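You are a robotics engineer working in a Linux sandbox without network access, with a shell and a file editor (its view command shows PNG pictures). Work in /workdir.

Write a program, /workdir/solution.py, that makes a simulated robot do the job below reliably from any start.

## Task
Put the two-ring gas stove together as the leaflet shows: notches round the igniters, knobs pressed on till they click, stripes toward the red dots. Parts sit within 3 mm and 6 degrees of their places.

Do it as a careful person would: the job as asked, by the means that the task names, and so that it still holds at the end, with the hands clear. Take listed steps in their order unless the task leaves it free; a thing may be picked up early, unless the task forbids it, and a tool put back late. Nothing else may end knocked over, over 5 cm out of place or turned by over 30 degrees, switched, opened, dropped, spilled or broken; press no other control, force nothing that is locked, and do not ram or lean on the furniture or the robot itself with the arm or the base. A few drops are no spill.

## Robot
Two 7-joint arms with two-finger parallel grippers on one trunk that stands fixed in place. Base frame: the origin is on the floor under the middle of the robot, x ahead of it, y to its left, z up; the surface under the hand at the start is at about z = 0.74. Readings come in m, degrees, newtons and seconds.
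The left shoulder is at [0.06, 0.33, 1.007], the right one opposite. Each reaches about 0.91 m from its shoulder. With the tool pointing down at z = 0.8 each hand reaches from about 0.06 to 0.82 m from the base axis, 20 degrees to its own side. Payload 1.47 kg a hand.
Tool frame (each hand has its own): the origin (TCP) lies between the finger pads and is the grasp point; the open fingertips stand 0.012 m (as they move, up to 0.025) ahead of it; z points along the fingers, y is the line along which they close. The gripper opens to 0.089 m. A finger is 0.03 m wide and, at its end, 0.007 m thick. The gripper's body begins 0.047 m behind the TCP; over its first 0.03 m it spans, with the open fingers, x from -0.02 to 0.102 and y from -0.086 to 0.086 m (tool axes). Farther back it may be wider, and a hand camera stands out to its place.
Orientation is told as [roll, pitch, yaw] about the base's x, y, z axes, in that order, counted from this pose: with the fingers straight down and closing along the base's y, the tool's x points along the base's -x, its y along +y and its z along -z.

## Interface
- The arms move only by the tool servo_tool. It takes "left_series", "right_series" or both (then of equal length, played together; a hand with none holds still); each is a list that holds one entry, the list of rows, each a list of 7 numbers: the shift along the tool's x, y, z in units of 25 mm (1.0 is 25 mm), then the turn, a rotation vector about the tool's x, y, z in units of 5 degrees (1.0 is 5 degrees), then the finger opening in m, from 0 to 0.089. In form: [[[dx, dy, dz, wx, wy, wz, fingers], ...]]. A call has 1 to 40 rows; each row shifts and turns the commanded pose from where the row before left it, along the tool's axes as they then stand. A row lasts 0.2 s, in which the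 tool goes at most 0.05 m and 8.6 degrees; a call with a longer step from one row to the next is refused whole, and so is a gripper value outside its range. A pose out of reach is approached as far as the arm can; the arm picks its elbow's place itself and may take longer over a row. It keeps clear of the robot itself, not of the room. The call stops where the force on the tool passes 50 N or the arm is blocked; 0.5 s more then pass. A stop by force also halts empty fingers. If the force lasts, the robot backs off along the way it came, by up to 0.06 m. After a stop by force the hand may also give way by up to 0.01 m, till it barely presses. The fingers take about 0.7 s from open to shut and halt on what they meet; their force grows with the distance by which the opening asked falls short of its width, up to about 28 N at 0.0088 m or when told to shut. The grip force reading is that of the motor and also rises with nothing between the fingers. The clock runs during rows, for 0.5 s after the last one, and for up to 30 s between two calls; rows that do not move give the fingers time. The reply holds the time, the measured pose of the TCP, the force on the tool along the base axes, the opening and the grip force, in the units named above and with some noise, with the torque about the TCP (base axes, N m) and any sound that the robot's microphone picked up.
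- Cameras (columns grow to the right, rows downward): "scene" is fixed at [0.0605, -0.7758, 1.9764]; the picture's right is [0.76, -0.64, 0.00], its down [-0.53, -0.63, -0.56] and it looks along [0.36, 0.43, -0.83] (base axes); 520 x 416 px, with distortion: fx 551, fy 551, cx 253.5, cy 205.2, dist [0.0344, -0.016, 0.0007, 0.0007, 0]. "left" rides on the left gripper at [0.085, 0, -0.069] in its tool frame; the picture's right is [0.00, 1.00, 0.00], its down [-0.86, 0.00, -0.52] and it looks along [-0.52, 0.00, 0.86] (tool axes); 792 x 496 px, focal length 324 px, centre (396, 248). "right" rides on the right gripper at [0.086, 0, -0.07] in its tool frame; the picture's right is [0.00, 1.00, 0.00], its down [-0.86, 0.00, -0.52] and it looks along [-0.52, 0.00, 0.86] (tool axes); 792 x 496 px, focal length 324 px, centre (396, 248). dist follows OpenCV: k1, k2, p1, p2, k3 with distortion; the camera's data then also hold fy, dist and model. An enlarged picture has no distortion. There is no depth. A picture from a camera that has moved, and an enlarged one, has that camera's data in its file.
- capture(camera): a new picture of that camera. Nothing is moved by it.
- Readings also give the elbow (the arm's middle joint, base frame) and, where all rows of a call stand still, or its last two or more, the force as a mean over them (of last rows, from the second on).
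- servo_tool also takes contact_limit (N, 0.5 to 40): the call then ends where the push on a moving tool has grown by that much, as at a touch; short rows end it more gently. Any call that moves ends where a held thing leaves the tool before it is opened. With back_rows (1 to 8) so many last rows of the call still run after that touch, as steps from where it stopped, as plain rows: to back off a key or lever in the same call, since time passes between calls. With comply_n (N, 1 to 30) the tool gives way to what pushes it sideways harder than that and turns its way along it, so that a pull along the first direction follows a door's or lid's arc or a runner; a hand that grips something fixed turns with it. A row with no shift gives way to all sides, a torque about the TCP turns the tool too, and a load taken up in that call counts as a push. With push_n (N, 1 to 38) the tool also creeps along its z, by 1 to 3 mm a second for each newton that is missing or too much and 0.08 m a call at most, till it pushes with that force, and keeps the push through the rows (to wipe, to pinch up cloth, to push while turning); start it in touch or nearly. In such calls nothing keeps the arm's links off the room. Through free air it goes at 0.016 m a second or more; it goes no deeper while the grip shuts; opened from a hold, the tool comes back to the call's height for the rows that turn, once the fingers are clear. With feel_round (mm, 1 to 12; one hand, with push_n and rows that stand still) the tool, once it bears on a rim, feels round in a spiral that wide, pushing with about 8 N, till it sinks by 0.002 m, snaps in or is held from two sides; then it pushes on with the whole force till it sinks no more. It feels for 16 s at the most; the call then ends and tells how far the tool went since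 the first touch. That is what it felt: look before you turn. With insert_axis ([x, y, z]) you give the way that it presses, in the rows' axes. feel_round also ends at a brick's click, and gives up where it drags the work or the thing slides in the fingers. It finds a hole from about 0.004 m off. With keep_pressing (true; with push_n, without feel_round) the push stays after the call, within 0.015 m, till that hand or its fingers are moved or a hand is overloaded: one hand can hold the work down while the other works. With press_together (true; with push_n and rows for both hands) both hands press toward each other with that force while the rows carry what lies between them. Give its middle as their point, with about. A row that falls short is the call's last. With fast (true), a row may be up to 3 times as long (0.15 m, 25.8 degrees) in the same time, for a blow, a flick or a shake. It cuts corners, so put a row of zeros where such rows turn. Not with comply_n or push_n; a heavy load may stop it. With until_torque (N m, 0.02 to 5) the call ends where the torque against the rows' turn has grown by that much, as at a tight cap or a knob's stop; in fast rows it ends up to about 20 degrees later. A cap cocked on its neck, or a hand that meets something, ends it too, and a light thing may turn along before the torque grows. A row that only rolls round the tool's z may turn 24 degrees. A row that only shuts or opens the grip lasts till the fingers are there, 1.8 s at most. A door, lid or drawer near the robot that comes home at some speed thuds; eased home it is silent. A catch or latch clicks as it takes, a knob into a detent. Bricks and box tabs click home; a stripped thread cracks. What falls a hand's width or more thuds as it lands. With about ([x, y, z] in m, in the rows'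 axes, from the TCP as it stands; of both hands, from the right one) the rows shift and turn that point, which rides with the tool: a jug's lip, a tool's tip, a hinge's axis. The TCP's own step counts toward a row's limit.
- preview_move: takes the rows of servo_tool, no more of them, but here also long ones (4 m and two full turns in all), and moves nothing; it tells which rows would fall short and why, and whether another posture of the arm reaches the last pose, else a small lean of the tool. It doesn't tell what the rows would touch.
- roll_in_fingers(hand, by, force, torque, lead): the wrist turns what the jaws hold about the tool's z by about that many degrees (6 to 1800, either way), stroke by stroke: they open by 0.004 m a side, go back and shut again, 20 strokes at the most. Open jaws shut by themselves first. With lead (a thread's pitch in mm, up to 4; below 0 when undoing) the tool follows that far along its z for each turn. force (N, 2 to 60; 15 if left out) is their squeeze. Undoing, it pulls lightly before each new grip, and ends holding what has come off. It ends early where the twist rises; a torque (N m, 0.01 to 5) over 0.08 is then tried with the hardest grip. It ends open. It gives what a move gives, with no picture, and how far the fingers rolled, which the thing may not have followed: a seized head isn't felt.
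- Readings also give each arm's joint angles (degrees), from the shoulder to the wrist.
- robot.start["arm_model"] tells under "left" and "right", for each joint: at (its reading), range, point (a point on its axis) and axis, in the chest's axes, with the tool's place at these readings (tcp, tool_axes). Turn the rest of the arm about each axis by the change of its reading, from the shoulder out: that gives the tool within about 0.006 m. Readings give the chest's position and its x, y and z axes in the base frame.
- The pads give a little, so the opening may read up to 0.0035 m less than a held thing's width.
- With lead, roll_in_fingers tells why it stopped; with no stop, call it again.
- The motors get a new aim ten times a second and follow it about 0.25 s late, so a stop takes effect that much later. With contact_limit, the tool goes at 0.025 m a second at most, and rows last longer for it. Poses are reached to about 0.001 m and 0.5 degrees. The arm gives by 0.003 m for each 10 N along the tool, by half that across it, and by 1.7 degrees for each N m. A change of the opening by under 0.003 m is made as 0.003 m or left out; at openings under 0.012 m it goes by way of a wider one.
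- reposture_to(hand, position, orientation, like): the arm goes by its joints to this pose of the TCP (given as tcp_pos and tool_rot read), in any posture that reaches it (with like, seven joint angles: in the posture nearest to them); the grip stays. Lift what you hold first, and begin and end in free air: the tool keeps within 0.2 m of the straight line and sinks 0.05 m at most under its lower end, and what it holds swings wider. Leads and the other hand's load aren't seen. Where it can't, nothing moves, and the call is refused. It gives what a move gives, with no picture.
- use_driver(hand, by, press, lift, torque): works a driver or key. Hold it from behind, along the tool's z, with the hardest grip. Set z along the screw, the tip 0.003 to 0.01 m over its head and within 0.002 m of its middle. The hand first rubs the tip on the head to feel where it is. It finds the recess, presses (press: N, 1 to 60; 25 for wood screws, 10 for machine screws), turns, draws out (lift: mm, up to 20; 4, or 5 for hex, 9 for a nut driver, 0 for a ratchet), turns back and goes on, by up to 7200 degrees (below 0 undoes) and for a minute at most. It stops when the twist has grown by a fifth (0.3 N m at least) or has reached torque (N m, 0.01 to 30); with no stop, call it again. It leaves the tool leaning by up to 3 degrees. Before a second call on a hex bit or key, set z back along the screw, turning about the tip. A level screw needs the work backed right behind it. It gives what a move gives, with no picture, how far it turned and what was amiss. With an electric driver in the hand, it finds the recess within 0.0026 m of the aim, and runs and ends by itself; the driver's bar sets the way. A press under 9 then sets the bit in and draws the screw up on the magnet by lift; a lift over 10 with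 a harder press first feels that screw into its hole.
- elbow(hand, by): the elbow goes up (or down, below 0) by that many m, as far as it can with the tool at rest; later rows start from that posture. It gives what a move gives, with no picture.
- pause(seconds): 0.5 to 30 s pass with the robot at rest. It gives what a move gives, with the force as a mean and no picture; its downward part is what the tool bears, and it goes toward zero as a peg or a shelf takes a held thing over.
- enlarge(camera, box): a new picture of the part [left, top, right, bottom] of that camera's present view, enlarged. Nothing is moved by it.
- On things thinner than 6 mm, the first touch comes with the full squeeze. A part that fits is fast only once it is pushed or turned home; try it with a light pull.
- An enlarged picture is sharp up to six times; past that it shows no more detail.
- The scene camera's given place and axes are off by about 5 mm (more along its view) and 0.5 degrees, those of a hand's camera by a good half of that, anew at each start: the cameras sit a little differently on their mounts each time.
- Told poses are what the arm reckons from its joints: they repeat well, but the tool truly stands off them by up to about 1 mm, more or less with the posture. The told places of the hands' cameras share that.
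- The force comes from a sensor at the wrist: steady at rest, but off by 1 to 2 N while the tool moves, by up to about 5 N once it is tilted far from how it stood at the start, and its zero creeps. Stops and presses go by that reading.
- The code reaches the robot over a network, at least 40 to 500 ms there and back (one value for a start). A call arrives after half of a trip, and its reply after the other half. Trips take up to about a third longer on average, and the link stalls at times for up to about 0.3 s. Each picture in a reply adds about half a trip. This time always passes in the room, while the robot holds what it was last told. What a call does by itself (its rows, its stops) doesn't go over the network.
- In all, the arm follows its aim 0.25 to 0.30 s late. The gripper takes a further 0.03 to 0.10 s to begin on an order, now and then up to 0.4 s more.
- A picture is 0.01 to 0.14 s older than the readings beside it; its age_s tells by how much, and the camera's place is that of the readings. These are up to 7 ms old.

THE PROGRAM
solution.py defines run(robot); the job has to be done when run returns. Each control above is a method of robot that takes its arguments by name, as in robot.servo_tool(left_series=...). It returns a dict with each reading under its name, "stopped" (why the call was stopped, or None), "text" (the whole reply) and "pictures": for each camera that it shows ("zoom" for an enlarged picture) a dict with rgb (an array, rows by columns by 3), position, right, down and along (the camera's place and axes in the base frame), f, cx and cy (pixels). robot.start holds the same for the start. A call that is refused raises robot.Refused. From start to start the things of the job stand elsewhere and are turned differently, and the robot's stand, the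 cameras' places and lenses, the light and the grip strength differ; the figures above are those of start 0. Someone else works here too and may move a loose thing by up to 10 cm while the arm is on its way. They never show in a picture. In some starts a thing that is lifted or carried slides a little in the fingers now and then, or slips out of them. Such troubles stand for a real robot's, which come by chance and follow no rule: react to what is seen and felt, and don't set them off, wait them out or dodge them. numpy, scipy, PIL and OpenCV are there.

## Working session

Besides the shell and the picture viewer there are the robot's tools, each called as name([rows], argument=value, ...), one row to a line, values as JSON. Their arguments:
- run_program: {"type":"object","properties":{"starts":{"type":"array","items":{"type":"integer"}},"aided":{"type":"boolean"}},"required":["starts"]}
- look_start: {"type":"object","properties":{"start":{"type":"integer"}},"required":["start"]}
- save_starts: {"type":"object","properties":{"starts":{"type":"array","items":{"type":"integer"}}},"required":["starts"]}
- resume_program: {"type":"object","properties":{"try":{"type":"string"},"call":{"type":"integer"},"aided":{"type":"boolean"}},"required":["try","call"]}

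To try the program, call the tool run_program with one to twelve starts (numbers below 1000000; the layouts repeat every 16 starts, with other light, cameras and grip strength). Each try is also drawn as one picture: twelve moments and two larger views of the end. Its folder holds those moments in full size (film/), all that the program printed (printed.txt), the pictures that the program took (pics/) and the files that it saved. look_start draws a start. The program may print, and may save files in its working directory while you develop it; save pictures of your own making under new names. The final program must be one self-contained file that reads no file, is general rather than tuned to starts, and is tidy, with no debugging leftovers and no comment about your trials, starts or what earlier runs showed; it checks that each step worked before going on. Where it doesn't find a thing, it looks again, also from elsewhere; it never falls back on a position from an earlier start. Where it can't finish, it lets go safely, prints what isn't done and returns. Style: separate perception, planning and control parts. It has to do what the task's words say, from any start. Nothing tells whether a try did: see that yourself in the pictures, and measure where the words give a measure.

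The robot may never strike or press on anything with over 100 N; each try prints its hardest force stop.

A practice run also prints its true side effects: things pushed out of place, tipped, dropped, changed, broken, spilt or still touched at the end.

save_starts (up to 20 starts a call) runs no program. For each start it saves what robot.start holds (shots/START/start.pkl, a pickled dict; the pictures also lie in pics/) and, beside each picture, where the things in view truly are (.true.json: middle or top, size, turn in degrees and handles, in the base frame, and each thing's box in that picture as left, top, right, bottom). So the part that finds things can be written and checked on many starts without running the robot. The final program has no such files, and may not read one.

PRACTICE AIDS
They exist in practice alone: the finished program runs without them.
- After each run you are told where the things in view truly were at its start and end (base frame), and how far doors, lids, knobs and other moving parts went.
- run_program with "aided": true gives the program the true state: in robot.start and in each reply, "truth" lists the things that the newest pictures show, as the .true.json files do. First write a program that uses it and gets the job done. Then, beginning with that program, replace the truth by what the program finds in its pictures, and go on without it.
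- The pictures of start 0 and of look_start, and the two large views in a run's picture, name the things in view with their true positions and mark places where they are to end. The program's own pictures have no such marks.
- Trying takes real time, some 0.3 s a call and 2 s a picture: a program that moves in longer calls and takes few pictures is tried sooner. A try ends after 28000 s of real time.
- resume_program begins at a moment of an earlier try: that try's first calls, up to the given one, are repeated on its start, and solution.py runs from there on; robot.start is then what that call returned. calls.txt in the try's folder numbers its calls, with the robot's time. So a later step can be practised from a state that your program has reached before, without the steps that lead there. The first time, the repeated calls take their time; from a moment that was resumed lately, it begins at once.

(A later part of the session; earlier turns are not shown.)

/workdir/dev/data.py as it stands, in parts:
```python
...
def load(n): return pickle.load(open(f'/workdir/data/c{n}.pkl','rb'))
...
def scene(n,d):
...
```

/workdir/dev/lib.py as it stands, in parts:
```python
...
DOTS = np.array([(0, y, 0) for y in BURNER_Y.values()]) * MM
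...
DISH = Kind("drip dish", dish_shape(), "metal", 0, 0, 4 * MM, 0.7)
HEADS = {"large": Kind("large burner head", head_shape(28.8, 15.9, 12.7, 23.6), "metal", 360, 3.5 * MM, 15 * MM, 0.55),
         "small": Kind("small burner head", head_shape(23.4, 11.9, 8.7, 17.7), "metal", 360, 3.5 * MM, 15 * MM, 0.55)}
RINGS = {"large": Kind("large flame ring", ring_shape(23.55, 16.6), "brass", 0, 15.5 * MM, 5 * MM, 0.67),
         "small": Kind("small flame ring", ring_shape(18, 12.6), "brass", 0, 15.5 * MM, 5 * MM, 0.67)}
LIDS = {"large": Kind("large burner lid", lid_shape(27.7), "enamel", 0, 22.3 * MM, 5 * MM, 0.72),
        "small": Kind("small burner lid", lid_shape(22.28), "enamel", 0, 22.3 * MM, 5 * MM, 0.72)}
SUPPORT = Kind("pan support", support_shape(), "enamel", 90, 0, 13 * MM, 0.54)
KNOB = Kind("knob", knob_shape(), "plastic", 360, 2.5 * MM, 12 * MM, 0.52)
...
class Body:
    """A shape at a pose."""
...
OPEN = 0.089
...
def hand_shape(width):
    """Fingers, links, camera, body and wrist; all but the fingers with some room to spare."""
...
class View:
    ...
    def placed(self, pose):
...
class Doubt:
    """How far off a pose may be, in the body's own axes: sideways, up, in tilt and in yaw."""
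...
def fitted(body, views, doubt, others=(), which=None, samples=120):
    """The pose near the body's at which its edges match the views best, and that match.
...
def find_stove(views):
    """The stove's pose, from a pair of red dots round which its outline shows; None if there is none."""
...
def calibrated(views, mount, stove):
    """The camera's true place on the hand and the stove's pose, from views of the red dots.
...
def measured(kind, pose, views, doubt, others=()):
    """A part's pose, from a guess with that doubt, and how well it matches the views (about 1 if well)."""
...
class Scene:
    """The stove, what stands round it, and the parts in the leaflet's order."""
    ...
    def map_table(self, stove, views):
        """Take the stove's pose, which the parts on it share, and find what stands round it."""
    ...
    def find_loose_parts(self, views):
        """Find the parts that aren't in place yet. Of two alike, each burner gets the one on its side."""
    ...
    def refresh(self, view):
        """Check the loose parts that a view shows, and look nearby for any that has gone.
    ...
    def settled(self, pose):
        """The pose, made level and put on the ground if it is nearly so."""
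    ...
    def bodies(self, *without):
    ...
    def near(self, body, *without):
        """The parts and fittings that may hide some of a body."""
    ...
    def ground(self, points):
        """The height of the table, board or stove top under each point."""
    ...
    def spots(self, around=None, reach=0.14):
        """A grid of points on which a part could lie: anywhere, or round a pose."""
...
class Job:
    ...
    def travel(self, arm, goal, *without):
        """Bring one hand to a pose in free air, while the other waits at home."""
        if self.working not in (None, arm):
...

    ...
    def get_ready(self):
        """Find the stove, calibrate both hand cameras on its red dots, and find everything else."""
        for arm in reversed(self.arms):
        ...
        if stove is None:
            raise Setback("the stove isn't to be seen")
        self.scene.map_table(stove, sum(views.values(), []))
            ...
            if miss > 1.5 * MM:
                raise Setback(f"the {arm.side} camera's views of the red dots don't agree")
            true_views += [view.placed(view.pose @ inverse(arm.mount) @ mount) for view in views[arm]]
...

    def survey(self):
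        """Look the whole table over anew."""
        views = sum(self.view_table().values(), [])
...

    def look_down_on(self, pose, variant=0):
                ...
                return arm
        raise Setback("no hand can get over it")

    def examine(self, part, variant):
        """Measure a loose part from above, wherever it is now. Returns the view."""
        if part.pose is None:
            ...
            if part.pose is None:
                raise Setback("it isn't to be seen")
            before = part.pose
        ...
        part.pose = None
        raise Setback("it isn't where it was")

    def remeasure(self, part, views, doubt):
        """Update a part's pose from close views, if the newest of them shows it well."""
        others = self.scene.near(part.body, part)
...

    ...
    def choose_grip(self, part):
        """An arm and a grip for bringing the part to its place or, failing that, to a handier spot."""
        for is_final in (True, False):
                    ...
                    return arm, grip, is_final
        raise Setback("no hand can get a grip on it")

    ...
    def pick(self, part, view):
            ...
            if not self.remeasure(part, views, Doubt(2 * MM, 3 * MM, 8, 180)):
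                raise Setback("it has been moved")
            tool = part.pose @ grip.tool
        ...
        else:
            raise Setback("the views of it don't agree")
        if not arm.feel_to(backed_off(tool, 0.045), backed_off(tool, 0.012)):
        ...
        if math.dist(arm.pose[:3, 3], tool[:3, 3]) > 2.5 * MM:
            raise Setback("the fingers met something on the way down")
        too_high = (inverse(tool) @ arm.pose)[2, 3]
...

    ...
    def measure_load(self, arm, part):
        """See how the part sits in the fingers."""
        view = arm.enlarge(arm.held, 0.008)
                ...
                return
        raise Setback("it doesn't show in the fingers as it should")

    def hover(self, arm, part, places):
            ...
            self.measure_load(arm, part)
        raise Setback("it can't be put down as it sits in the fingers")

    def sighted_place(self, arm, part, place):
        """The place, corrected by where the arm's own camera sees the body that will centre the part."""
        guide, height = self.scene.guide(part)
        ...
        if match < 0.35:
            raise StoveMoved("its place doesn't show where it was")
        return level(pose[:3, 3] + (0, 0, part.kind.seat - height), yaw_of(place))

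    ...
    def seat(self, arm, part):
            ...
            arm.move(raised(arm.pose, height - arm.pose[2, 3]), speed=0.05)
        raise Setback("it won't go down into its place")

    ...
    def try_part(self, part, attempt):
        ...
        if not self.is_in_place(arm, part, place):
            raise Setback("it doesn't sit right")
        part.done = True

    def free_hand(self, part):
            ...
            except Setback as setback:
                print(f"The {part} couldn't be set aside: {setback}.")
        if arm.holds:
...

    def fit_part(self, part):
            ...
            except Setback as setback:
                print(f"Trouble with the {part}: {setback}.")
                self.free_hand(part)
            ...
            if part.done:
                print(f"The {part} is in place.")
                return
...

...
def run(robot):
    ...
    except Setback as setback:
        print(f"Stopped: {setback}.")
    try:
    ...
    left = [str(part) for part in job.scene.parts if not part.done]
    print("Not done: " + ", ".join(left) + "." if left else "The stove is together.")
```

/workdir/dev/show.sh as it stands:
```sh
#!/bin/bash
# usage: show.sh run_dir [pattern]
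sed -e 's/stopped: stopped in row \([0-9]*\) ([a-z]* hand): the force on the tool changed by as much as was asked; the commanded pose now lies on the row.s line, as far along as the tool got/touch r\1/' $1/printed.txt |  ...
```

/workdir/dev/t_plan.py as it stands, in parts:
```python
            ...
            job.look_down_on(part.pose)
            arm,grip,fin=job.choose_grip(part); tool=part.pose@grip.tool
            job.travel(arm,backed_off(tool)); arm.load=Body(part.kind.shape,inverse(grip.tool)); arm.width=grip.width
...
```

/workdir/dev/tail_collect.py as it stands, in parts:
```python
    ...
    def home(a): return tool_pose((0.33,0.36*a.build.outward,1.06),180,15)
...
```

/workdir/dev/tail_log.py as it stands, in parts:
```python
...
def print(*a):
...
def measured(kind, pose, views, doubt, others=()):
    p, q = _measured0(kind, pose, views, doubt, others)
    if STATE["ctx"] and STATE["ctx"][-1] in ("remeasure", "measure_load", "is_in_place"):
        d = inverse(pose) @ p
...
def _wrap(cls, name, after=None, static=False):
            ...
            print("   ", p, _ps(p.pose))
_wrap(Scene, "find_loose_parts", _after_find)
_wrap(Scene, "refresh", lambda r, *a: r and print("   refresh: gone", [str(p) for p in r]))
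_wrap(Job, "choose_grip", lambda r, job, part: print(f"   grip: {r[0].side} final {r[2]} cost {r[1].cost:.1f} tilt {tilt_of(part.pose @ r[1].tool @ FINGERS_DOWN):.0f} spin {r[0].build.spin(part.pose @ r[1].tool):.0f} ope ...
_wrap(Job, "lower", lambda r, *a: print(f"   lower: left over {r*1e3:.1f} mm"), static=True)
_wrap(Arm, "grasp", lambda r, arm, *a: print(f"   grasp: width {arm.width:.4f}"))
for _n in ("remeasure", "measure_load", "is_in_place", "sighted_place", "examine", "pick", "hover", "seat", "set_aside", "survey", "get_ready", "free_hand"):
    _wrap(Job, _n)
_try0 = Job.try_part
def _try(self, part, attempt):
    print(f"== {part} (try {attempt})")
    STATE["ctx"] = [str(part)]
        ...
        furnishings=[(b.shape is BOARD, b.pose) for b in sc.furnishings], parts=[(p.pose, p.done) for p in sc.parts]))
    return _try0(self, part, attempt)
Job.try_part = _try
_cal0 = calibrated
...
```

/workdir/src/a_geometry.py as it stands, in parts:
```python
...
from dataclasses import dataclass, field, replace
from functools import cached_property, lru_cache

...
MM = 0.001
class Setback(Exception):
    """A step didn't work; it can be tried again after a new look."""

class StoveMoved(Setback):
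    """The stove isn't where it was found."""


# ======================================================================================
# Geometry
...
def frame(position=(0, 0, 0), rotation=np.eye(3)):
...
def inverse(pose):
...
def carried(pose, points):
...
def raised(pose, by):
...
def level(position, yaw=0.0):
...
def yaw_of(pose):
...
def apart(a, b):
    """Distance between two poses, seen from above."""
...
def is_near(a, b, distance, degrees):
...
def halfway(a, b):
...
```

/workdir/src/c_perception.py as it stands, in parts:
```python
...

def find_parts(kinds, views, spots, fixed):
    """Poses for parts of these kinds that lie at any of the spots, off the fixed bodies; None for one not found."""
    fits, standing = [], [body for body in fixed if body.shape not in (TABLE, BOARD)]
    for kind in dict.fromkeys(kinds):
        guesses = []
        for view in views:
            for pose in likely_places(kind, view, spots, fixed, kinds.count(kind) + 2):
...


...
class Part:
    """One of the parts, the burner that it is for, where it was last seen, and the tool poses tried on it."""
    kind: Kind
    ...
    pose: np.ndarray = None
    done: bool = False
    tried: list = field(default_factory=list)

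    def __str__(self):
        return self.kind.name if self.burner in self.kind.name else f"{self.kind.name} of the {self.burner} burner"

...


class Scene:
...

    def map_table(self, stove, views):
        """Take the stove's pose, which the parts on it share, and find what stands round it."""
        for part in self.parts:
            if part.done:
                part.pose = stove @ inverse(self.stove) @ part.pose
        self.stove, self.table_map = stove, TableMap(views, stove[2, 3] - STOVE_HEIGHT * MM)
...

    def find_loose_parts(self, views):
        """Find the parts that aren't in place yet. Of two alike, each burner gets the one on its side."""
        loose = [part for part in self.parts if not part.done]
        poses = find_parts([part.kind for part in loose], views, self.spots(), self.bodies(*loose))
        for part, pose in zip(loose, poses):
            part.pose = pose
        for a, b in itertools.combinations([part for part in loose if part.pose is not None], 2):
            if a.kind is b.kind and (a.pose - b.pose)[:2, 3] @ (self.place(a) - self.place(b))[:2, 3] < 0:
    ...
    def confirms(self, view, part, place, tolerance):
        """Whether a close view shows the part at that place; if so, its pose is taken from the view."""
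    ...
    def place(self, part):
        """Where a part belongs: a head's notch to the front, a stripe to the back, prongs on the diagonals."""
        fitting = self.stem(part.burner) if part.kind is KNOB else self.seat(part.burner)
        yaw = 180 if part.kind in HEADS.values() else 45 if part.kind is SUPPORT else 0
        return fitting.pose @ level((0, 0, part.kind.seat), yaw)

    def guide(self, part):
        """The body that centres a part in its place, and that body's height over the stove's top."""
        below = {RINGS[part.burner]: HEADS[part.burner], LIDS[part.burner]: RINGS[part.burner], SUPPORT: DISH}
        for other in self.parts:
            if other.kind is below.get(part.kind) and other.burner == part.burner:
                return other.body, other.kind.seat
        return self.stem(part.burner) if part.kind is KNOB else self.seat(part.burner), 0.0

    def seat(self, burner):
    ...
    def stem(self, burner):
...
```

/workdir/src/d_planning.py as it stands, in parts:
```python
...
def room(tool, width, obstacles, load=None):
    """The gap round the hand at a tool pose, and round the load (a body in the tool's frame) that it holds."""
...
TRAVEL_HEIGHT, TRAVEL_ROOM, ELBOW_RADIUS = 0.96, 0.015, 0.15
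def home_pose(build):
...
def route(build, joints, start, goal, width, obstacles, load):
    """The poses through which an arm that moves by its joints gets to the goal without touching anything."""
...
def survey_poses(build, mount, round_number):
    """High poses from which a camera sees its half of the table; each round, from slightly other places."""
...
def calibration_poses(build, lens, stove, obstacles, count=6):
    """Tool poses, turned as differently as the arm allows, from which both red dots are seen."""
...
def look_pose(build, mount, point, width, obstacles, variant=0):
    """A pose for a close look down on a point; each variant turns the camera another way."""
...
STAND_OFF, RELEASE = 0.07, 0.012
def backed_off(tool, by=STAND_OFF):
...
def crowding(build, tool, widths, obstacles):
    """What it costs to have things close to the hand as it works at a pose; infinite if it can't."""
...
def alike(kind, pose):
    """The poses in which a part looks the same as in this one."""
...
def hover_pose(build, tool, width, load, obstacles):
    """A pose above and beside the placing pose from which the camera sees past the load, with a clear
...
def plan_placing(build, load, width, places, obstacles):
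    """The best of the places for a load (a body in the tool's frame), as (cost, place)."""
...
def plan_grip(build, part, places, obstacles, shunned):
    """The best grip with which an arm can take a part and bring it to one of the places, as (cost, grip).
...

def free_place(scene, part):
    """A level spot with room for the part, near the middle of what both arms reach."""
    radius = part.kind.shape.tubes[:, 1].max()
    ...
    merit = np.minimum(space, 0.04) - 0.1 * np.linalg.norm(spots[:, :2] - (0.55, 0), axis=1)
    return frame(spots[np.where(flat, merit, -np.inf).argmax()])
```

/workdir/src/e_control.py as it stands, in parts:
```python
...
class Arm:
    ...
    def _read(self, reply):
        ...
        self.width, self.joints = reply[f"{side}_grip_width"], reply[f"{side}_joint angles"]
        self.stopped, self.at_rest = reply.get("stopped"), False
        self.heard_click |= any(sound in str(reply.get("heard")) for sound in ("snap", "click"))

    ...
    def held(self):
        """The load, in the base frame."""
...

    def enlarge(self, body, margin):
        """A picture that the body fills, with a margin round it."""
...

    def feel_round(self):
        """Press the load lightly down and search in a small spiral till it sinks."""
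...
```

```bash
cd /workdir && python3 - <<'EOF'
p='src/e_control.py'; s=open(p).read()
s=s.replace('''reply.get("stopped"), False''','''reply["stopped"], False''').replace('''sound in str(reply.get("heard"))''','''sound in reply["text"]''')
open(p,'w').write(s)
EOF
cat > src/f_job.py <<'EOF'
# ======================================================================================
# The job
# ======================================================================================

class Job:
    TRIES = 8
    GOOD_MATCH = 0.75

    def __init__(self, robot):
        self.arms = [Arm(robot, side) for side in ("left", "right")]
        self.scene, self.surveys = Scene(), 0
        self.working = self.in_hand = None

    # ---- getting about

    def obstacles(self, arm, *without):
        parked = [Body(hand_shape(OPEN), home_pose(other.build)) for other in self.arms if other is not arm]
        return self.scene.bodies(*without) + parked

    def travel(self, arm, goal, *without):
        """Bring one hand to a pose in free air, while the other waits at home."""
        if self.working not in (None, arm):
            self.park()
        self.working = arm
        for pose in route(arm.build, arm.joints, arm.pose, goal, arm.width, self.obstacles(arm, *without), arm.load):
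            arm.reposture(pose)

    def park(self):
        if self.working:
            self.travel(self.working, home_pose(self.working.build))
            self.working = None

    def arms_by_nearness(self, pose):
        return sorted(self.arms, key=lambda arm: math.dist(arm.build.shoulder[:2], pose[:2, 3]))

    # ---- looking

    def view_from(self, arm, pose):
        self.travel(arm, pose)
        return arm.capture()

    def view_table(self):
        """Views of the whole table, by arm; each time from other places."""
        self.surveys += 1
        return {arm: [self.view_from(arm, pose) for pose in survey_poses(arm.build, arm.mount, self.surveys - 1)]
                for arm in self.arms}

    def look_round(self):
        """Find the stove, calibrate both hand cameras on its red dots, and find everything else."""
        views = self.view_table()
        stove = find_stove(sum(views.values(), []))
        if stove is None:
            raise Setback("the stove isn't to be seen")
        self.scene.map_table(stove, sum(views.values(), []))
        stoves, true_views = [], []
        for arm in reversed(self.arms):
            poses = calibration_poses(arm.build, arm.lens, stove, self.obstacles(arm))
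            mount, pose, miss = calibrated([self.view_from(arm, pose) for pose in poses] + views[arm], arm.mount, stove)
            if miss > 1.5 * MM:
                raise Setback(f"the {arm.side} camera's views of the red dots don't agree")
            true_views += [view.placed(view.pose @ inverse(arm.mount) @ mount) for view in views[arm]]
            arm.lens = arm.lens.placed(mount)
            stoves.append(pose)
        if not is_near(*stoves, 6 * MM, 2):
            raise Setback("the two cameras see the stove in different places")
        self.scene.map_table(halfway(*stoves), true_views)
        self.scene.find_loose_parts(true_views)

    def survey(self):
        """Look the whole table over anew."""
        views = sum(self.view_table().values(), [])
        known, seen = self.scene.stove, find_stove(views)
        shifted = seen is not None and np.abs(carried(seen, DOTS) - carried(known, DOTS))[:, :2].max() > 3 * MM
        self.scene.map_table(level((*seen[:2, 3], known[2, 3]), yaw_of(seen)) if shifted else known, views)
        self.scene.find_loose_parts(views)

    def look_down_on(self, pose, variant=0):
        for arm in self.arms_by_nearness(pose):
            tool = look_pose(arm.build, arm.mount, pose[:3, 3], arm.width, self.obstacles(arm), variant)
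            if tool is not None:
                self.travel(arm, tool)
                return arm
        raise Setback("no hand can get over it")

    def examine(self, part, variant):
        """Measure a loose part from above, wherever it is now. Returns the view."""
        if part.pose is None:
            self.survey()
        for _ in range(2):
            if part.pose is None:
                raise Setback("it isn't to be seen")
            before = part.pose
            arm = self.look_down_on(part.pose, variant)
            if part in self.scene.refresh(arm.capture()):
                break
            if apart(before, part.pose) < 0.03:
                view = arm.enlarge(part.body, 0.01)
                if self.remeasure(part, [view], Doubt(3 * MM, 3 * MM, 10, 180)):
                    return view
                break
        part.pose = None
        raise Setback("it isn't where it was")

    def remeasure(self, part, views, doubt):
        """Update a part's pose from close views, if the newest of them shows it well."""
        others = self.scene.near(part.body, part)
        pose = measured(part.kind, part.pose, views, doubt, others)[0]
        if measured(part.kind, pose, views[-1:], Doubt(MM, MM, 1, 1), others)[1] < self.GOOD_MATCH:
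            return False
        part.pose = self.scene.settled(pose)
        return True

    # ---- picking

    def choose_grip(self, part, shunned):
        """An arm and a grip for bringing the part to its place or, failing that, to a handier spot."""
        for is_final in (True, False):
            places = alike(part.kind, self.scene.place(part)) if is_final else free_places(self.scene, part)
            for arm in self.arms_by_nearness(part.pose):
                cost, grip = plan_grip(arm.build, part, places, self.obstacles(arm, part), shunned)
                if cost < math.inf:
                    return arm, grip, is_final
        raise Setback("no hand can get a grip on it")

    def approach(self, part, view):
        """Bring a hand over the part and measure that again from there. Returns what choose_grip does."""
        views, shunned = [view], list(part.tried)
        for _ in range(3):
            arm, grip, is_final = self.choose_grip(part, shunned)
            planned = part.pose @ grip.tool
            part.tried = shunned + [planned]
            self.travel(arm, backed_off(planned))
            arm.set_opening(grip.opening)
            views.append(arm.enlarge(part.body, 0.01))
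            if not self.remeasure(part, views, Doubt(2 * MM, 3 * MM, 8, 180)):
                raise Setback("it has been moved")
            tool, widths = part.pose @ grip.tool, (grip.width, grip.opening)
            if is_near(tool, planned, 0.01, 8) and crowding(arm.build, tool, widths, self.obstacles(arm, part)) < math.inf:
                return arm, grip, is_final
        raise Setback("the views of it don't agree")

    def pick(self, arm, part, grip):
        tool = part.pose @ grip.tool
        if not arm.feel_to(backed_off(tool, 0.045), backed_off(tool, 0.012)):
            arm.feel_to(tool, speed=0.015)
        if math.dist(arm.pose[:3, 3], tool[:3, 3]) > 2.5 * MM:
            raise Setback("the fingers met something on the way down")
        too_deep = (inverse(tool) @ arm.pose)[2, 3]
        arm.grasp(Body(part.kind.shape, inverse(grip.tool @ frame((0, 0, too_deep)))), grip.width)
        self.in_hand = part
        arm.move(raised(arm.pose, 0.01), raised(arm.pose, STAND_OFF), speed=0.07)

    # ---- placing

    def measure_load(self, arm, part):
        """See how the part sits in the fingers."""
        view = arm.enlarge(arm.held, 0.008)
        for doubt in (Doubt(1.5 * MM, 2 * MM, 3, 3), Doubt(4 * MM, 5 * MM, 12, 10), Doubt(7 * MM, 8 * MM, 25, 180)):
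            pose, match = measured(part.kind, arm.held.pose, [view], doubt)
            if match > self.GOOD_MATCH:
                arm.load = Body(part.kind.shape, inverse(arm.pose) @ pose)
                return
        raise Setback("it doesn't show in the fingers as it should")

    def hover(self, arm, part):
        """Hold the part beside its place, and see how it sits in the fingers.
        Returns the place, turned as suits the arm, and a height of the tool at which the way there is clear."""
        places, obstacles = alike(part.kind, self.scene.place(part)), self.obstacles(arm, part)
        for attempt in range(4):
            cost, place = plan_placing(arm.build, arm.load, arm.width, places, obstacles)
            if cost == math.inf:
                break
            pose = hover_pose(arm.build, place @ inverse(arm.load.pose), arm.width, arm.load, obstacles)
            if attempt and is_near(pose, arm.pose, 0.03, 20):
                return place, max(pose[2, 3], arm.pose[2, 3])
            self.travel(arm, pose, part)
            self.measure_load(arm, part)
        raise Setback("it can't be put down as it sits in the fingers")

    def sighted_place(self, arm, part, place):
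        """The place, corrected by where the arm's own camera sees the body that will centre the part."""
        guide, height = self.scene.guide(part)
        guide = Body(guide.shape, level((*guide.pose[:2, 3], self.scene.stove[2, 3] + height), yaw_of(guide.pose)))
        others = self.scene.near(guide, part) + [arm.held]
        pose, match = fitted(guide, [arm.enlarge(guide, 0.008)], Doubt(2 * MM, 0.7 * MM, 0, 0), others)
        if match < 0.35:
            raise StoveMoved("its place doesn't show where it was")
        return level(pose[:3, 3] + (0, 0, part.kind.seat - height), yaw_of(place))

    def seat(self, arm, part):
        """Bring the held part down into its place. Returns that place as the arm's camera saw it."""
        allowed = 6 * MM if part.kind is KNOB else 1.8 * MM
        for attempt in range(3):
            place, height = self.hover(arm, part)
            place = self.sighted_place(arm, part, place)
            arm.lower(place, height, part.kind.sink)
            if allowed < arm.height_over(place) < part.kind.sink:
                arm.push_down(arm.height_over(place) + 4 * MM, force=8)
            if allowed < arm.height_over(place) and attempt:
                arm.feel_round()
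            if arm.height_over(place) <= allowed:
                return place
            print(f"The {part} stopped {arm.height_over(place) / MM:.1f} mm above its place.")
            arm.move(raised(arm.pose, height - arm.pose[2, 3]), speed=0.05)
        raise Setback("it won't go down into its place")

    def release(self, arm):
        part, self.in_hand = self.in_hand, None
        part.pose = arm.held.pose
        arm.let_go()

    def set_aside(self, arm, part):
        """Put the held part down where there is room, or else where it came from."""
        places = free_places(self.scene, part)
        place = plan_placing(arm.build, arm.load, arm.width, places, self.obstacles(arm, part))[1]
        place = part.pose if place is None else place
        self.travel(arm, raised(place @ inverse(arm.load.pose), STAND_OFF), part)
        arm.lower(place, arm.pose[2, 3], 0.01)
        self.release(arm)

    def free_hand(self):
        """Put down what the working hand still holds, and get that hand away from things."""
        arm, part = self.working, self.in_hand
        if part and arm.holds:
            try:
                arm.move(raised(arm.pose, max(0, self.scene.stove[2, 3] + 0.1 - arm.pose[2, 3])), speed=0.05)
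                self.set_aside(arm, part)
            except Setback as setback:
                print(f"The {part} couldn't be set aside: {setback}.")
        if self.in_hand and arm.holds:
            arm.push_down(arm.pose[2, 3] - self.scene.table_map.height, speed=0.015)
            self.release(arm)
        elif self.in_hand:
            self.release(arm)
            part.pose = level((*part.pose[:2, 3], self.scene.ground(part.pose[:3, 3])))
        elif arm and room(arm.pose, arm.width, self.scene.bodies()) < TRAVEL_ROOM:
            arm.let_go()

    # ---- the steps

    def fit(self, part, attempt):
        """One try at putting a part in its place."""
        self.free_hand()
        if attempt % 3 == 0 and attempt:
            part.pose = None
        arm, grip, is_final = self.approach(part, self.examine(part, attempt))
        self.pick(arm, part, grip)
        if not is_final:
            self.set_aside(arm, part)
            raise Setback("it first had to be put in a handier spot")
        try:
            place = self.seat(arm, part)
        except StoveMoved:
            self.free_hand()
            self.survey()
            raise
        if part.kind is KNOB:
            arm.press_home()
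        self.release(arm)
        if not self.scene.confirms(arm.enlarge(part.body, 0.01), part, place, 2.5 * MM):
            raise Setback("it doesn't sit right")
        part.done = True

    def inspect(self):
        """Check that the parts on top are still where they were put; those under them can't have shifted then."""
        for part in sorted(self.scene.parts, key=lambda part: part.burner):
            if part.kind in (LIDS[part.burner], SUPPORT, KNOB):
                views = (self.look_down_on(part.pose, variant).enlarge(part.body, 0.01) for variant in range(2))
                part.done = any(self.scene.confirms(view, part, part.pose, 3 * MM) for view in views)

    def persist(self, name, step):
        for attempt in range(self.TRIES):
            try:
                return step(attempt)
            except Setback as setback:
                print(f"Trouble with {name}: {setback}.")
        raise Setback(f"too much trouble with {name}")

    def assemble(self):
        for arm in reversed(self.arms):
            arm.reposture(home_pose(arm.build))
        self.persist("the first look round", lambda attempt: self.look_round())
        for _ in range(3):
            for part in self.scene.parts:
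                if not part.done:
                    self.persist(f"the {part}", partial(self.fit, part))
                    print(f"The {part} is in place.")
            self.inspect()
            if all(part.done for part in self.scene.parts):
                break


def run(robot):
    job = Job(robot)
    for step in (job.assemble, job.free_hand, job.park):
        try:
            step()
        except Setback as setback:
            print(f"Stopped: {setback}.")
    left = [str(part) for part in job.scene.parts if not part.done]
    print("Not done: " + ", ".join(left) + "." if left else "The stove is together.")
EOF
python3 - <<'EOF'
def sub(p, pairs):
    s=open(p).read()
    for a,b in pairs:
        assert s.count(a)==1,(p,a,s.count(a))
        s=s.replace(a,b)
    open(p,'w').write(s)
sub('src/a_geometry.py',[('cached_property, lru_cache','cached_property, lru_cache, partial')])
sub('src/d_planning.py',[('''def free_place(scene, part):
    """A level spot with room for the part, near the middle of what both arms reach."""''','''def free_places(scene, part):
    """The part turned every way on a level spot with room for it, near the middle of what both arms reach."""'''),
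('''    return frame(spots[np.where(flat, merit, -np.inf).argmax()])''','''    return [level(spots[np.where(flat, merit, -np.inf).argmax()], yaw) for yaw in range(0, 360, 30)]''')])
sub('src/e_control.py',[('''    def feel_round(self):''','''    def push_down(self, by, force=TOUCH, speed=0.008):
        return self.feel_to(raised(self.pose, -by), speed=speed, force=force)

    def height_over(self, place):
        return self.held.pose[2, 3] - place[2, 3]

    def lower(self, place, height, sink):
        """Bring the load over its place at that height of the tool, and lower it till it bears; over the
        last stretch, by which it sinks into the place, slowly."""
        tool = place @ inverse(self.load.pose)
        self.move(raised(self.pose, height - self.pose[2, 3]), raised(tool, height - tool[2, 3]), speed=0.08)
        if not self.feel_to(raised(tool, sink + 2 * MM)):
            self.trim(raised(tool, sink + 2 * MM))
            self.push_down(self.height_over(place) + 4 * MM)

    def press_home(self):
        """Press the load down till it clicks, or else till it withstands a light pull."""
        for force in (24, 34):
            self.push_down(0.02, force, speed=0.005)
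            if self.heard_click or self.feel_to(raised(self.pose, 5 * MM), speed=0.003):
                return
        raise Setback("it doesn't click home")

    def feel_round(self):''')])
sub('dev/tail_log.py',[('''_wrap(Job, "choose_grip", lambda r, job, part:''','''_wrap(Job, "choose_grip", lambda r, job, part, sh:'''),
('''_wrap(Job, "lower", lambda r, *a: print(f"   lower: left over {r*1e3:.1f} mm"), static=True)''','''_wrap(Arm, "lower", lambda r, arm, place, *a: print(f"   lower: left over {arm.height_over(place)*1e3:.1f} mm"))
_wrap(Scene, "confirms", lambda r, *a: r or print("   NOT confirmed"))'''),
('''("remeasure", "measure_load", "is_in_place", "sighted_place", "examine", "pick", "hover", "seat", "set_aside", "survey", "get_ready", "free_hand")''','''("remeasure", "measure_load", "sighted_place", "examine", "approach", "pick", "hover", "seat", "set_aside", "survey", "look_round", "free_hand", "inspect")'''),
('_try0 = Job.try_part','_try0 = Job.fit'),('Job.try_part = _try','Job.fit = _try')])
s=open('dev/tail_log.py').read().replace('"is_in_place"','"confirms"'); open('dev/tail_log.py','w').write(s)
EOF
dev/build.sh dev/tail_log.py; python3 -m pyflakes dev/lib.py 2>&1 | head; sed -i 's/job.choose_grip(part)/job.choose_grip(part,[])/' dev/t_plan.py; timeout 500 python3 dev/t_plan.py 17 20 21
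```

```text
built
python3.13: No module named pyflakes
17 
   large burner lid [0.88 0.31] t0: l g3.3 tilt40/40 spin154/216 cr0.8 c3.3 h25 legs4 5s
   small burner lid [ 0.74 -0.28] t0: r g0.0 tilt0/0 spin184/168 cr0.0 c0.7 h25 legs4 8s
20 
   large burner lid [0.55 0.17] t0: l g0.0 tilt0/0 spin255/186 cr0.0 c1.3 h25 legs5 7s
   small burner lid [ 0.62 -0.31] t0: r g0.0 tilt0/0 spin177/176 cr0.0 c0.7 h25 legs4 7s
   knob of the small burner [0.31 0.32] t0: l g0.7 tilt8/8 spin234/303 cr0.0 c1.6 h25 legs5 0s
21 
   large burner lid [0.81 0.43] t0: l g1.3 tilt16/16 spin182/172 cr0.0 c1.4 h25 legs5 3s
   small burner lid [ 0.42 -0.22] t19: r g0.7 tilt12/8 spin186/93 cr0.0 c1.1 h25 legs4 1s
```

```bash
cd /workdir && cat > dev/sub.py <<'EOF'
def sub(p, *pairs):
    p='/workdir/'+p; s=open(p).read()
    for a,b in pairs:
        assert s.count(a)==1,(p,a,s.count(a))
        s=s.replace(a,b)
    open(p,'w').write(s)
EOF
cd dev && python3 - <<'EOF'
from sub import sub
sub('src/a_geometry.py',('''

class StoveMoved(Setback):
    """The stove isn't where it was found."""
''',''),(', lru_cache, partial',', lru_cache'))
sub('src/c_perception.py',
('''def find_parts(kinds, views, spots, fixed):
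    """Poses for parts of these kinds that lie at any of the spots, off the fixed bodies; None for one not found."""
''','''def find_parts(kinds, views, spots, fixed, last_seen=()):
    """Poses for parts of these kinds, off the fixed bodies; None for one not found.
    They are looked for at the spots, and where bodies of their shape were last seen."""
'''),
('''        guesses = []
        for view in views:''','''        guesses = [body.pose for body in last_seen if body.shape is kind.shape]
        for view in views:'''),
('''    done: bool = False
    tried''','''    done: bool = False
    lost: bool = False
    tries: int = 0
    tried'''),
('''    tried: list''','''    grips_tried: list'''),
('''where it was last seen, and the tool poses tried on it."""''','''where it was last seen, and how the work on it has gone."""'''),
('''            if part.done:
                part.pose = stove''','''            if part.pose is not None and part.pose[2, 3] > self.stove[2, 3] - 0.01:
                part.pose = stove'''),
('''        poses = find_parts([part.kind for part in loose], views, self.spots(), self.bodies(*loose))
        for part, pose in zip(loose, poses):
            part.pose = pose
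''','''        last_seen = [part.body for part in loose if part.pose is not None]
        poses = find_parts([part.kind for part in loose], views, self.spots(), self.bodies(*loose), last_seen)
        for part, pose in zip(loose, poses):
            part.pose, part.lost = pose, pose is None
'''),
('''    def guide(self, part):
        """The body that centres a part in its place, and that body's height over the stove's top."""
        below = {RINGS[part.burner]: HEADS[part.burner], LIDS[part.burner]: RINGS[part.burner], SUPPORT: DISH}
        for other in self.parts:
            if other.kind is below.get(part.kind) and other.burner == part.burner:
                return other.body, other.kind.seat
        return self.stem(part.burner) if part.kind is KNOB else self.seat(part.burner), 0.0
''','''    def fitting(self, part):
        return self.stem(part.burner) if part.kind is KNOB else self.seat(part.burner)

    def guide(self, part):
        """The part that centres this one in its place; None if the stove's own fitting does."""
        below = {RINGS[part.burner]: HEADS[part.burner], LIDS[part.burner]: RINGS[part.burner], SUPPORT: DISH}
        return next((other for other in self.parts
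                     if other.kind is below.get(part.kind) and other.burner == part.burner), None)

    def sighted_place(self, part, place, look, held):
        """A part's place, corrected by where a view (look gives one of a body) shows what will centre it there."""
        guide = self.guide(part)
        body, height = (guide.body, guide.kind.seat) if guide else (self.fitting(part), 0.0)
        body = Body(body.shape, level((*body.pose[:2, 3], self.stove[2, 3] + height), yaw_of(body.pose)))
        pose, match = fitted(body, [look(body)], Doubt(2 * MM, 0.7 * MM, 0, 0), self.near(body, part) + [held])
        if match < 0.35:
            doubtful = guide or part
            doubtful.done, doubtful.lost = False, True
            raise Setback("its place doesn't show where it was")
        return level(pose[:3, 3] + (0, 0, part.kind.seat - height), yaw_of(place))
'''),
('''        fitting = self.stem(part.burner) if part.kind is KNOB else self.seat(part.burner)
''',''),('return fitting.pose @ level','return self.fitting(part).pose @ level'),
)
sub('src/e_control.py',('def enlarge(self, body, margin):','def enlarge(self, body, margin=0.009):'))
s=open('/workdir/src/f_job.py').read()
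a=s.index('    def sighted_place('); b=s.index('    def seat(')
s=s[:a]+s[b:]
s=s.replace('.body, 0.01)','.body)').replace('arm.held, 0.008)','arm.held)').replace('part.tried','part.grips_tried')
a=s.index('    # ---- the steps'); b=s.index('def run(')
s=s[:a]+'''    # ---- the steps

    def fit(self, part):
        """One try at putting a part in its place."""
        self.free_hand()
        arm, grip, is_final = self.approach(part, self.examine(part))
        self.pick(arm, part, grip)
        if not is_final:
            self.set_aside(arm, part)
            return
        place = self.seat(arm, part)
        if part.kind is KNOB:
            arm.press_home()
        self.release(arm)
        if not self.scene.confirms(arm.enlarge(part.body), part, place, 2.5 * MM):
            raise Setback("it doesn't sit right")
        part.done = True
        print(f"The {part} is in place.")

    def inspect(self):
        """Check that the parts on top, which rest on the others, are still where they were put."""
        for part in sorted(self.scene.parts, key=lambda part: part.burner):
            if part.kind in (LIDS[part.burner], SUPPORT, KNOB):
                views = (self.look_down_on(part.pose, variant).enlarge(part.body) for variant in range(2))
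                part.done = any(self.scene.confirms(view, part, part.pose, 3 * MM) for view in views)

    def get_ready(self):
        for arm in reversed(self.arms):
            arm.reposture(home_pose(arm.build))
        for _ in range(4):
            try:
                return self.look_round()
            except Setback as setback:
                print(f"Trouble in looking round: {setback}.")
        raise Setback("the stove couldn't be located")

    def assemble(self):
        self.get_ready()
        while self.scene.to_do():
            part = self.scene.to_do()[0]
            if part.tries == self.TRIES:
                raise Setback(f"the {part} couldn't be put in place")
            part.tries += 1
            try:
                self.fit(part)
            except Setback as setback:
                print(f"Trouble with the {part}: {setback}.")
            if not self.scene.to_do():
                self.inspect()


'''+s[b:]
open('/workdir/src/f_job.py','w').write(s)
sub('src/f_job.py',('place = self.sighted_place(arm, part, place)','place = self.scene.sighted_place(part, place, arm.enlarge, arm.held)'),
('''    def examine(self, part, variant):''','''    def examine(self, part):'''),
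('''        if part.pose is None:
            self.survey()
''','''        if part.lost or part.tries % 4 == 0:
            self.survey()
'''),
('self.look_down_on(part.pose, variant)\n','self.look_down_on(part.pose, part.tries - 1)\n'),
('''        part.pose = None
        raise Setback("it isn't where it was")''','''        part.lost = True
        raise Setback("it isn't where it was")'''),
('''    left = [str(part) for part in job.scene.parts if not part.done]
    print("Not done: " + ", ".join(left) + "." if left else "The stove is together.")''','''    left = ", ".join(map(str, job.scene.to_do()))
    print(f"Not done: {left}." if left else "The stove is together.")'''),
('    TRIES = 8','    TRIES = 10'))
sub('src/c_perception.py',('''    def map_table(self, stove, views):''','''    def to_do(self):
        return [part for part in self.parts if not part.done]

    def map_table(self, stove, views):'''),
('loose = [part for part in self.parts if not part.done]','loose = self.to_do()'),
('''        for part in self.parts:
            if not part.done and part.pose is not None and nearest_views''','''        for part in self.to_do():
            if part.pose is not None and nearest_views'''))
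sub('dev/tail_log.py',('def _try(self, part, attempt):','def _try(self, part):'),('(try {attempt})','(try {part.tries})'),('_try0(self, part, attempt)','_try0(self, part)'),
('"measure_load", "sighted_place", "examine"','"measure_load", "examine"'),('_wrap(Scene, "find_loose_parts"','_wrap(Scene, "sighted_place")\n_wrap(Scene, "find_loose_parts"'))
EOF
cd ..; dev/build.sh dev/tail_log.py; cat > dev/summ.sh <<'EOF'
#!/bin/bash
for d in "$@"; do echo "--- $d"; W=200 /workdir/dev/show.sh $d "Trouble|stopped [0-9-]|leant|hardest|gone|Stopped|Not done|together|None\)|None$|final False|heard: [^s]|Traceback|Error|NOT|couldn't|limit': 8|feel_round" | grep -v "\] *~.*| None |  F"; /workdir/dev/show.sh $d "lower" | awk '{printf "%s ", $(NF-1)}'; echo; done
EOF
chmod +x dev/summ.sh
```

```text
built
```

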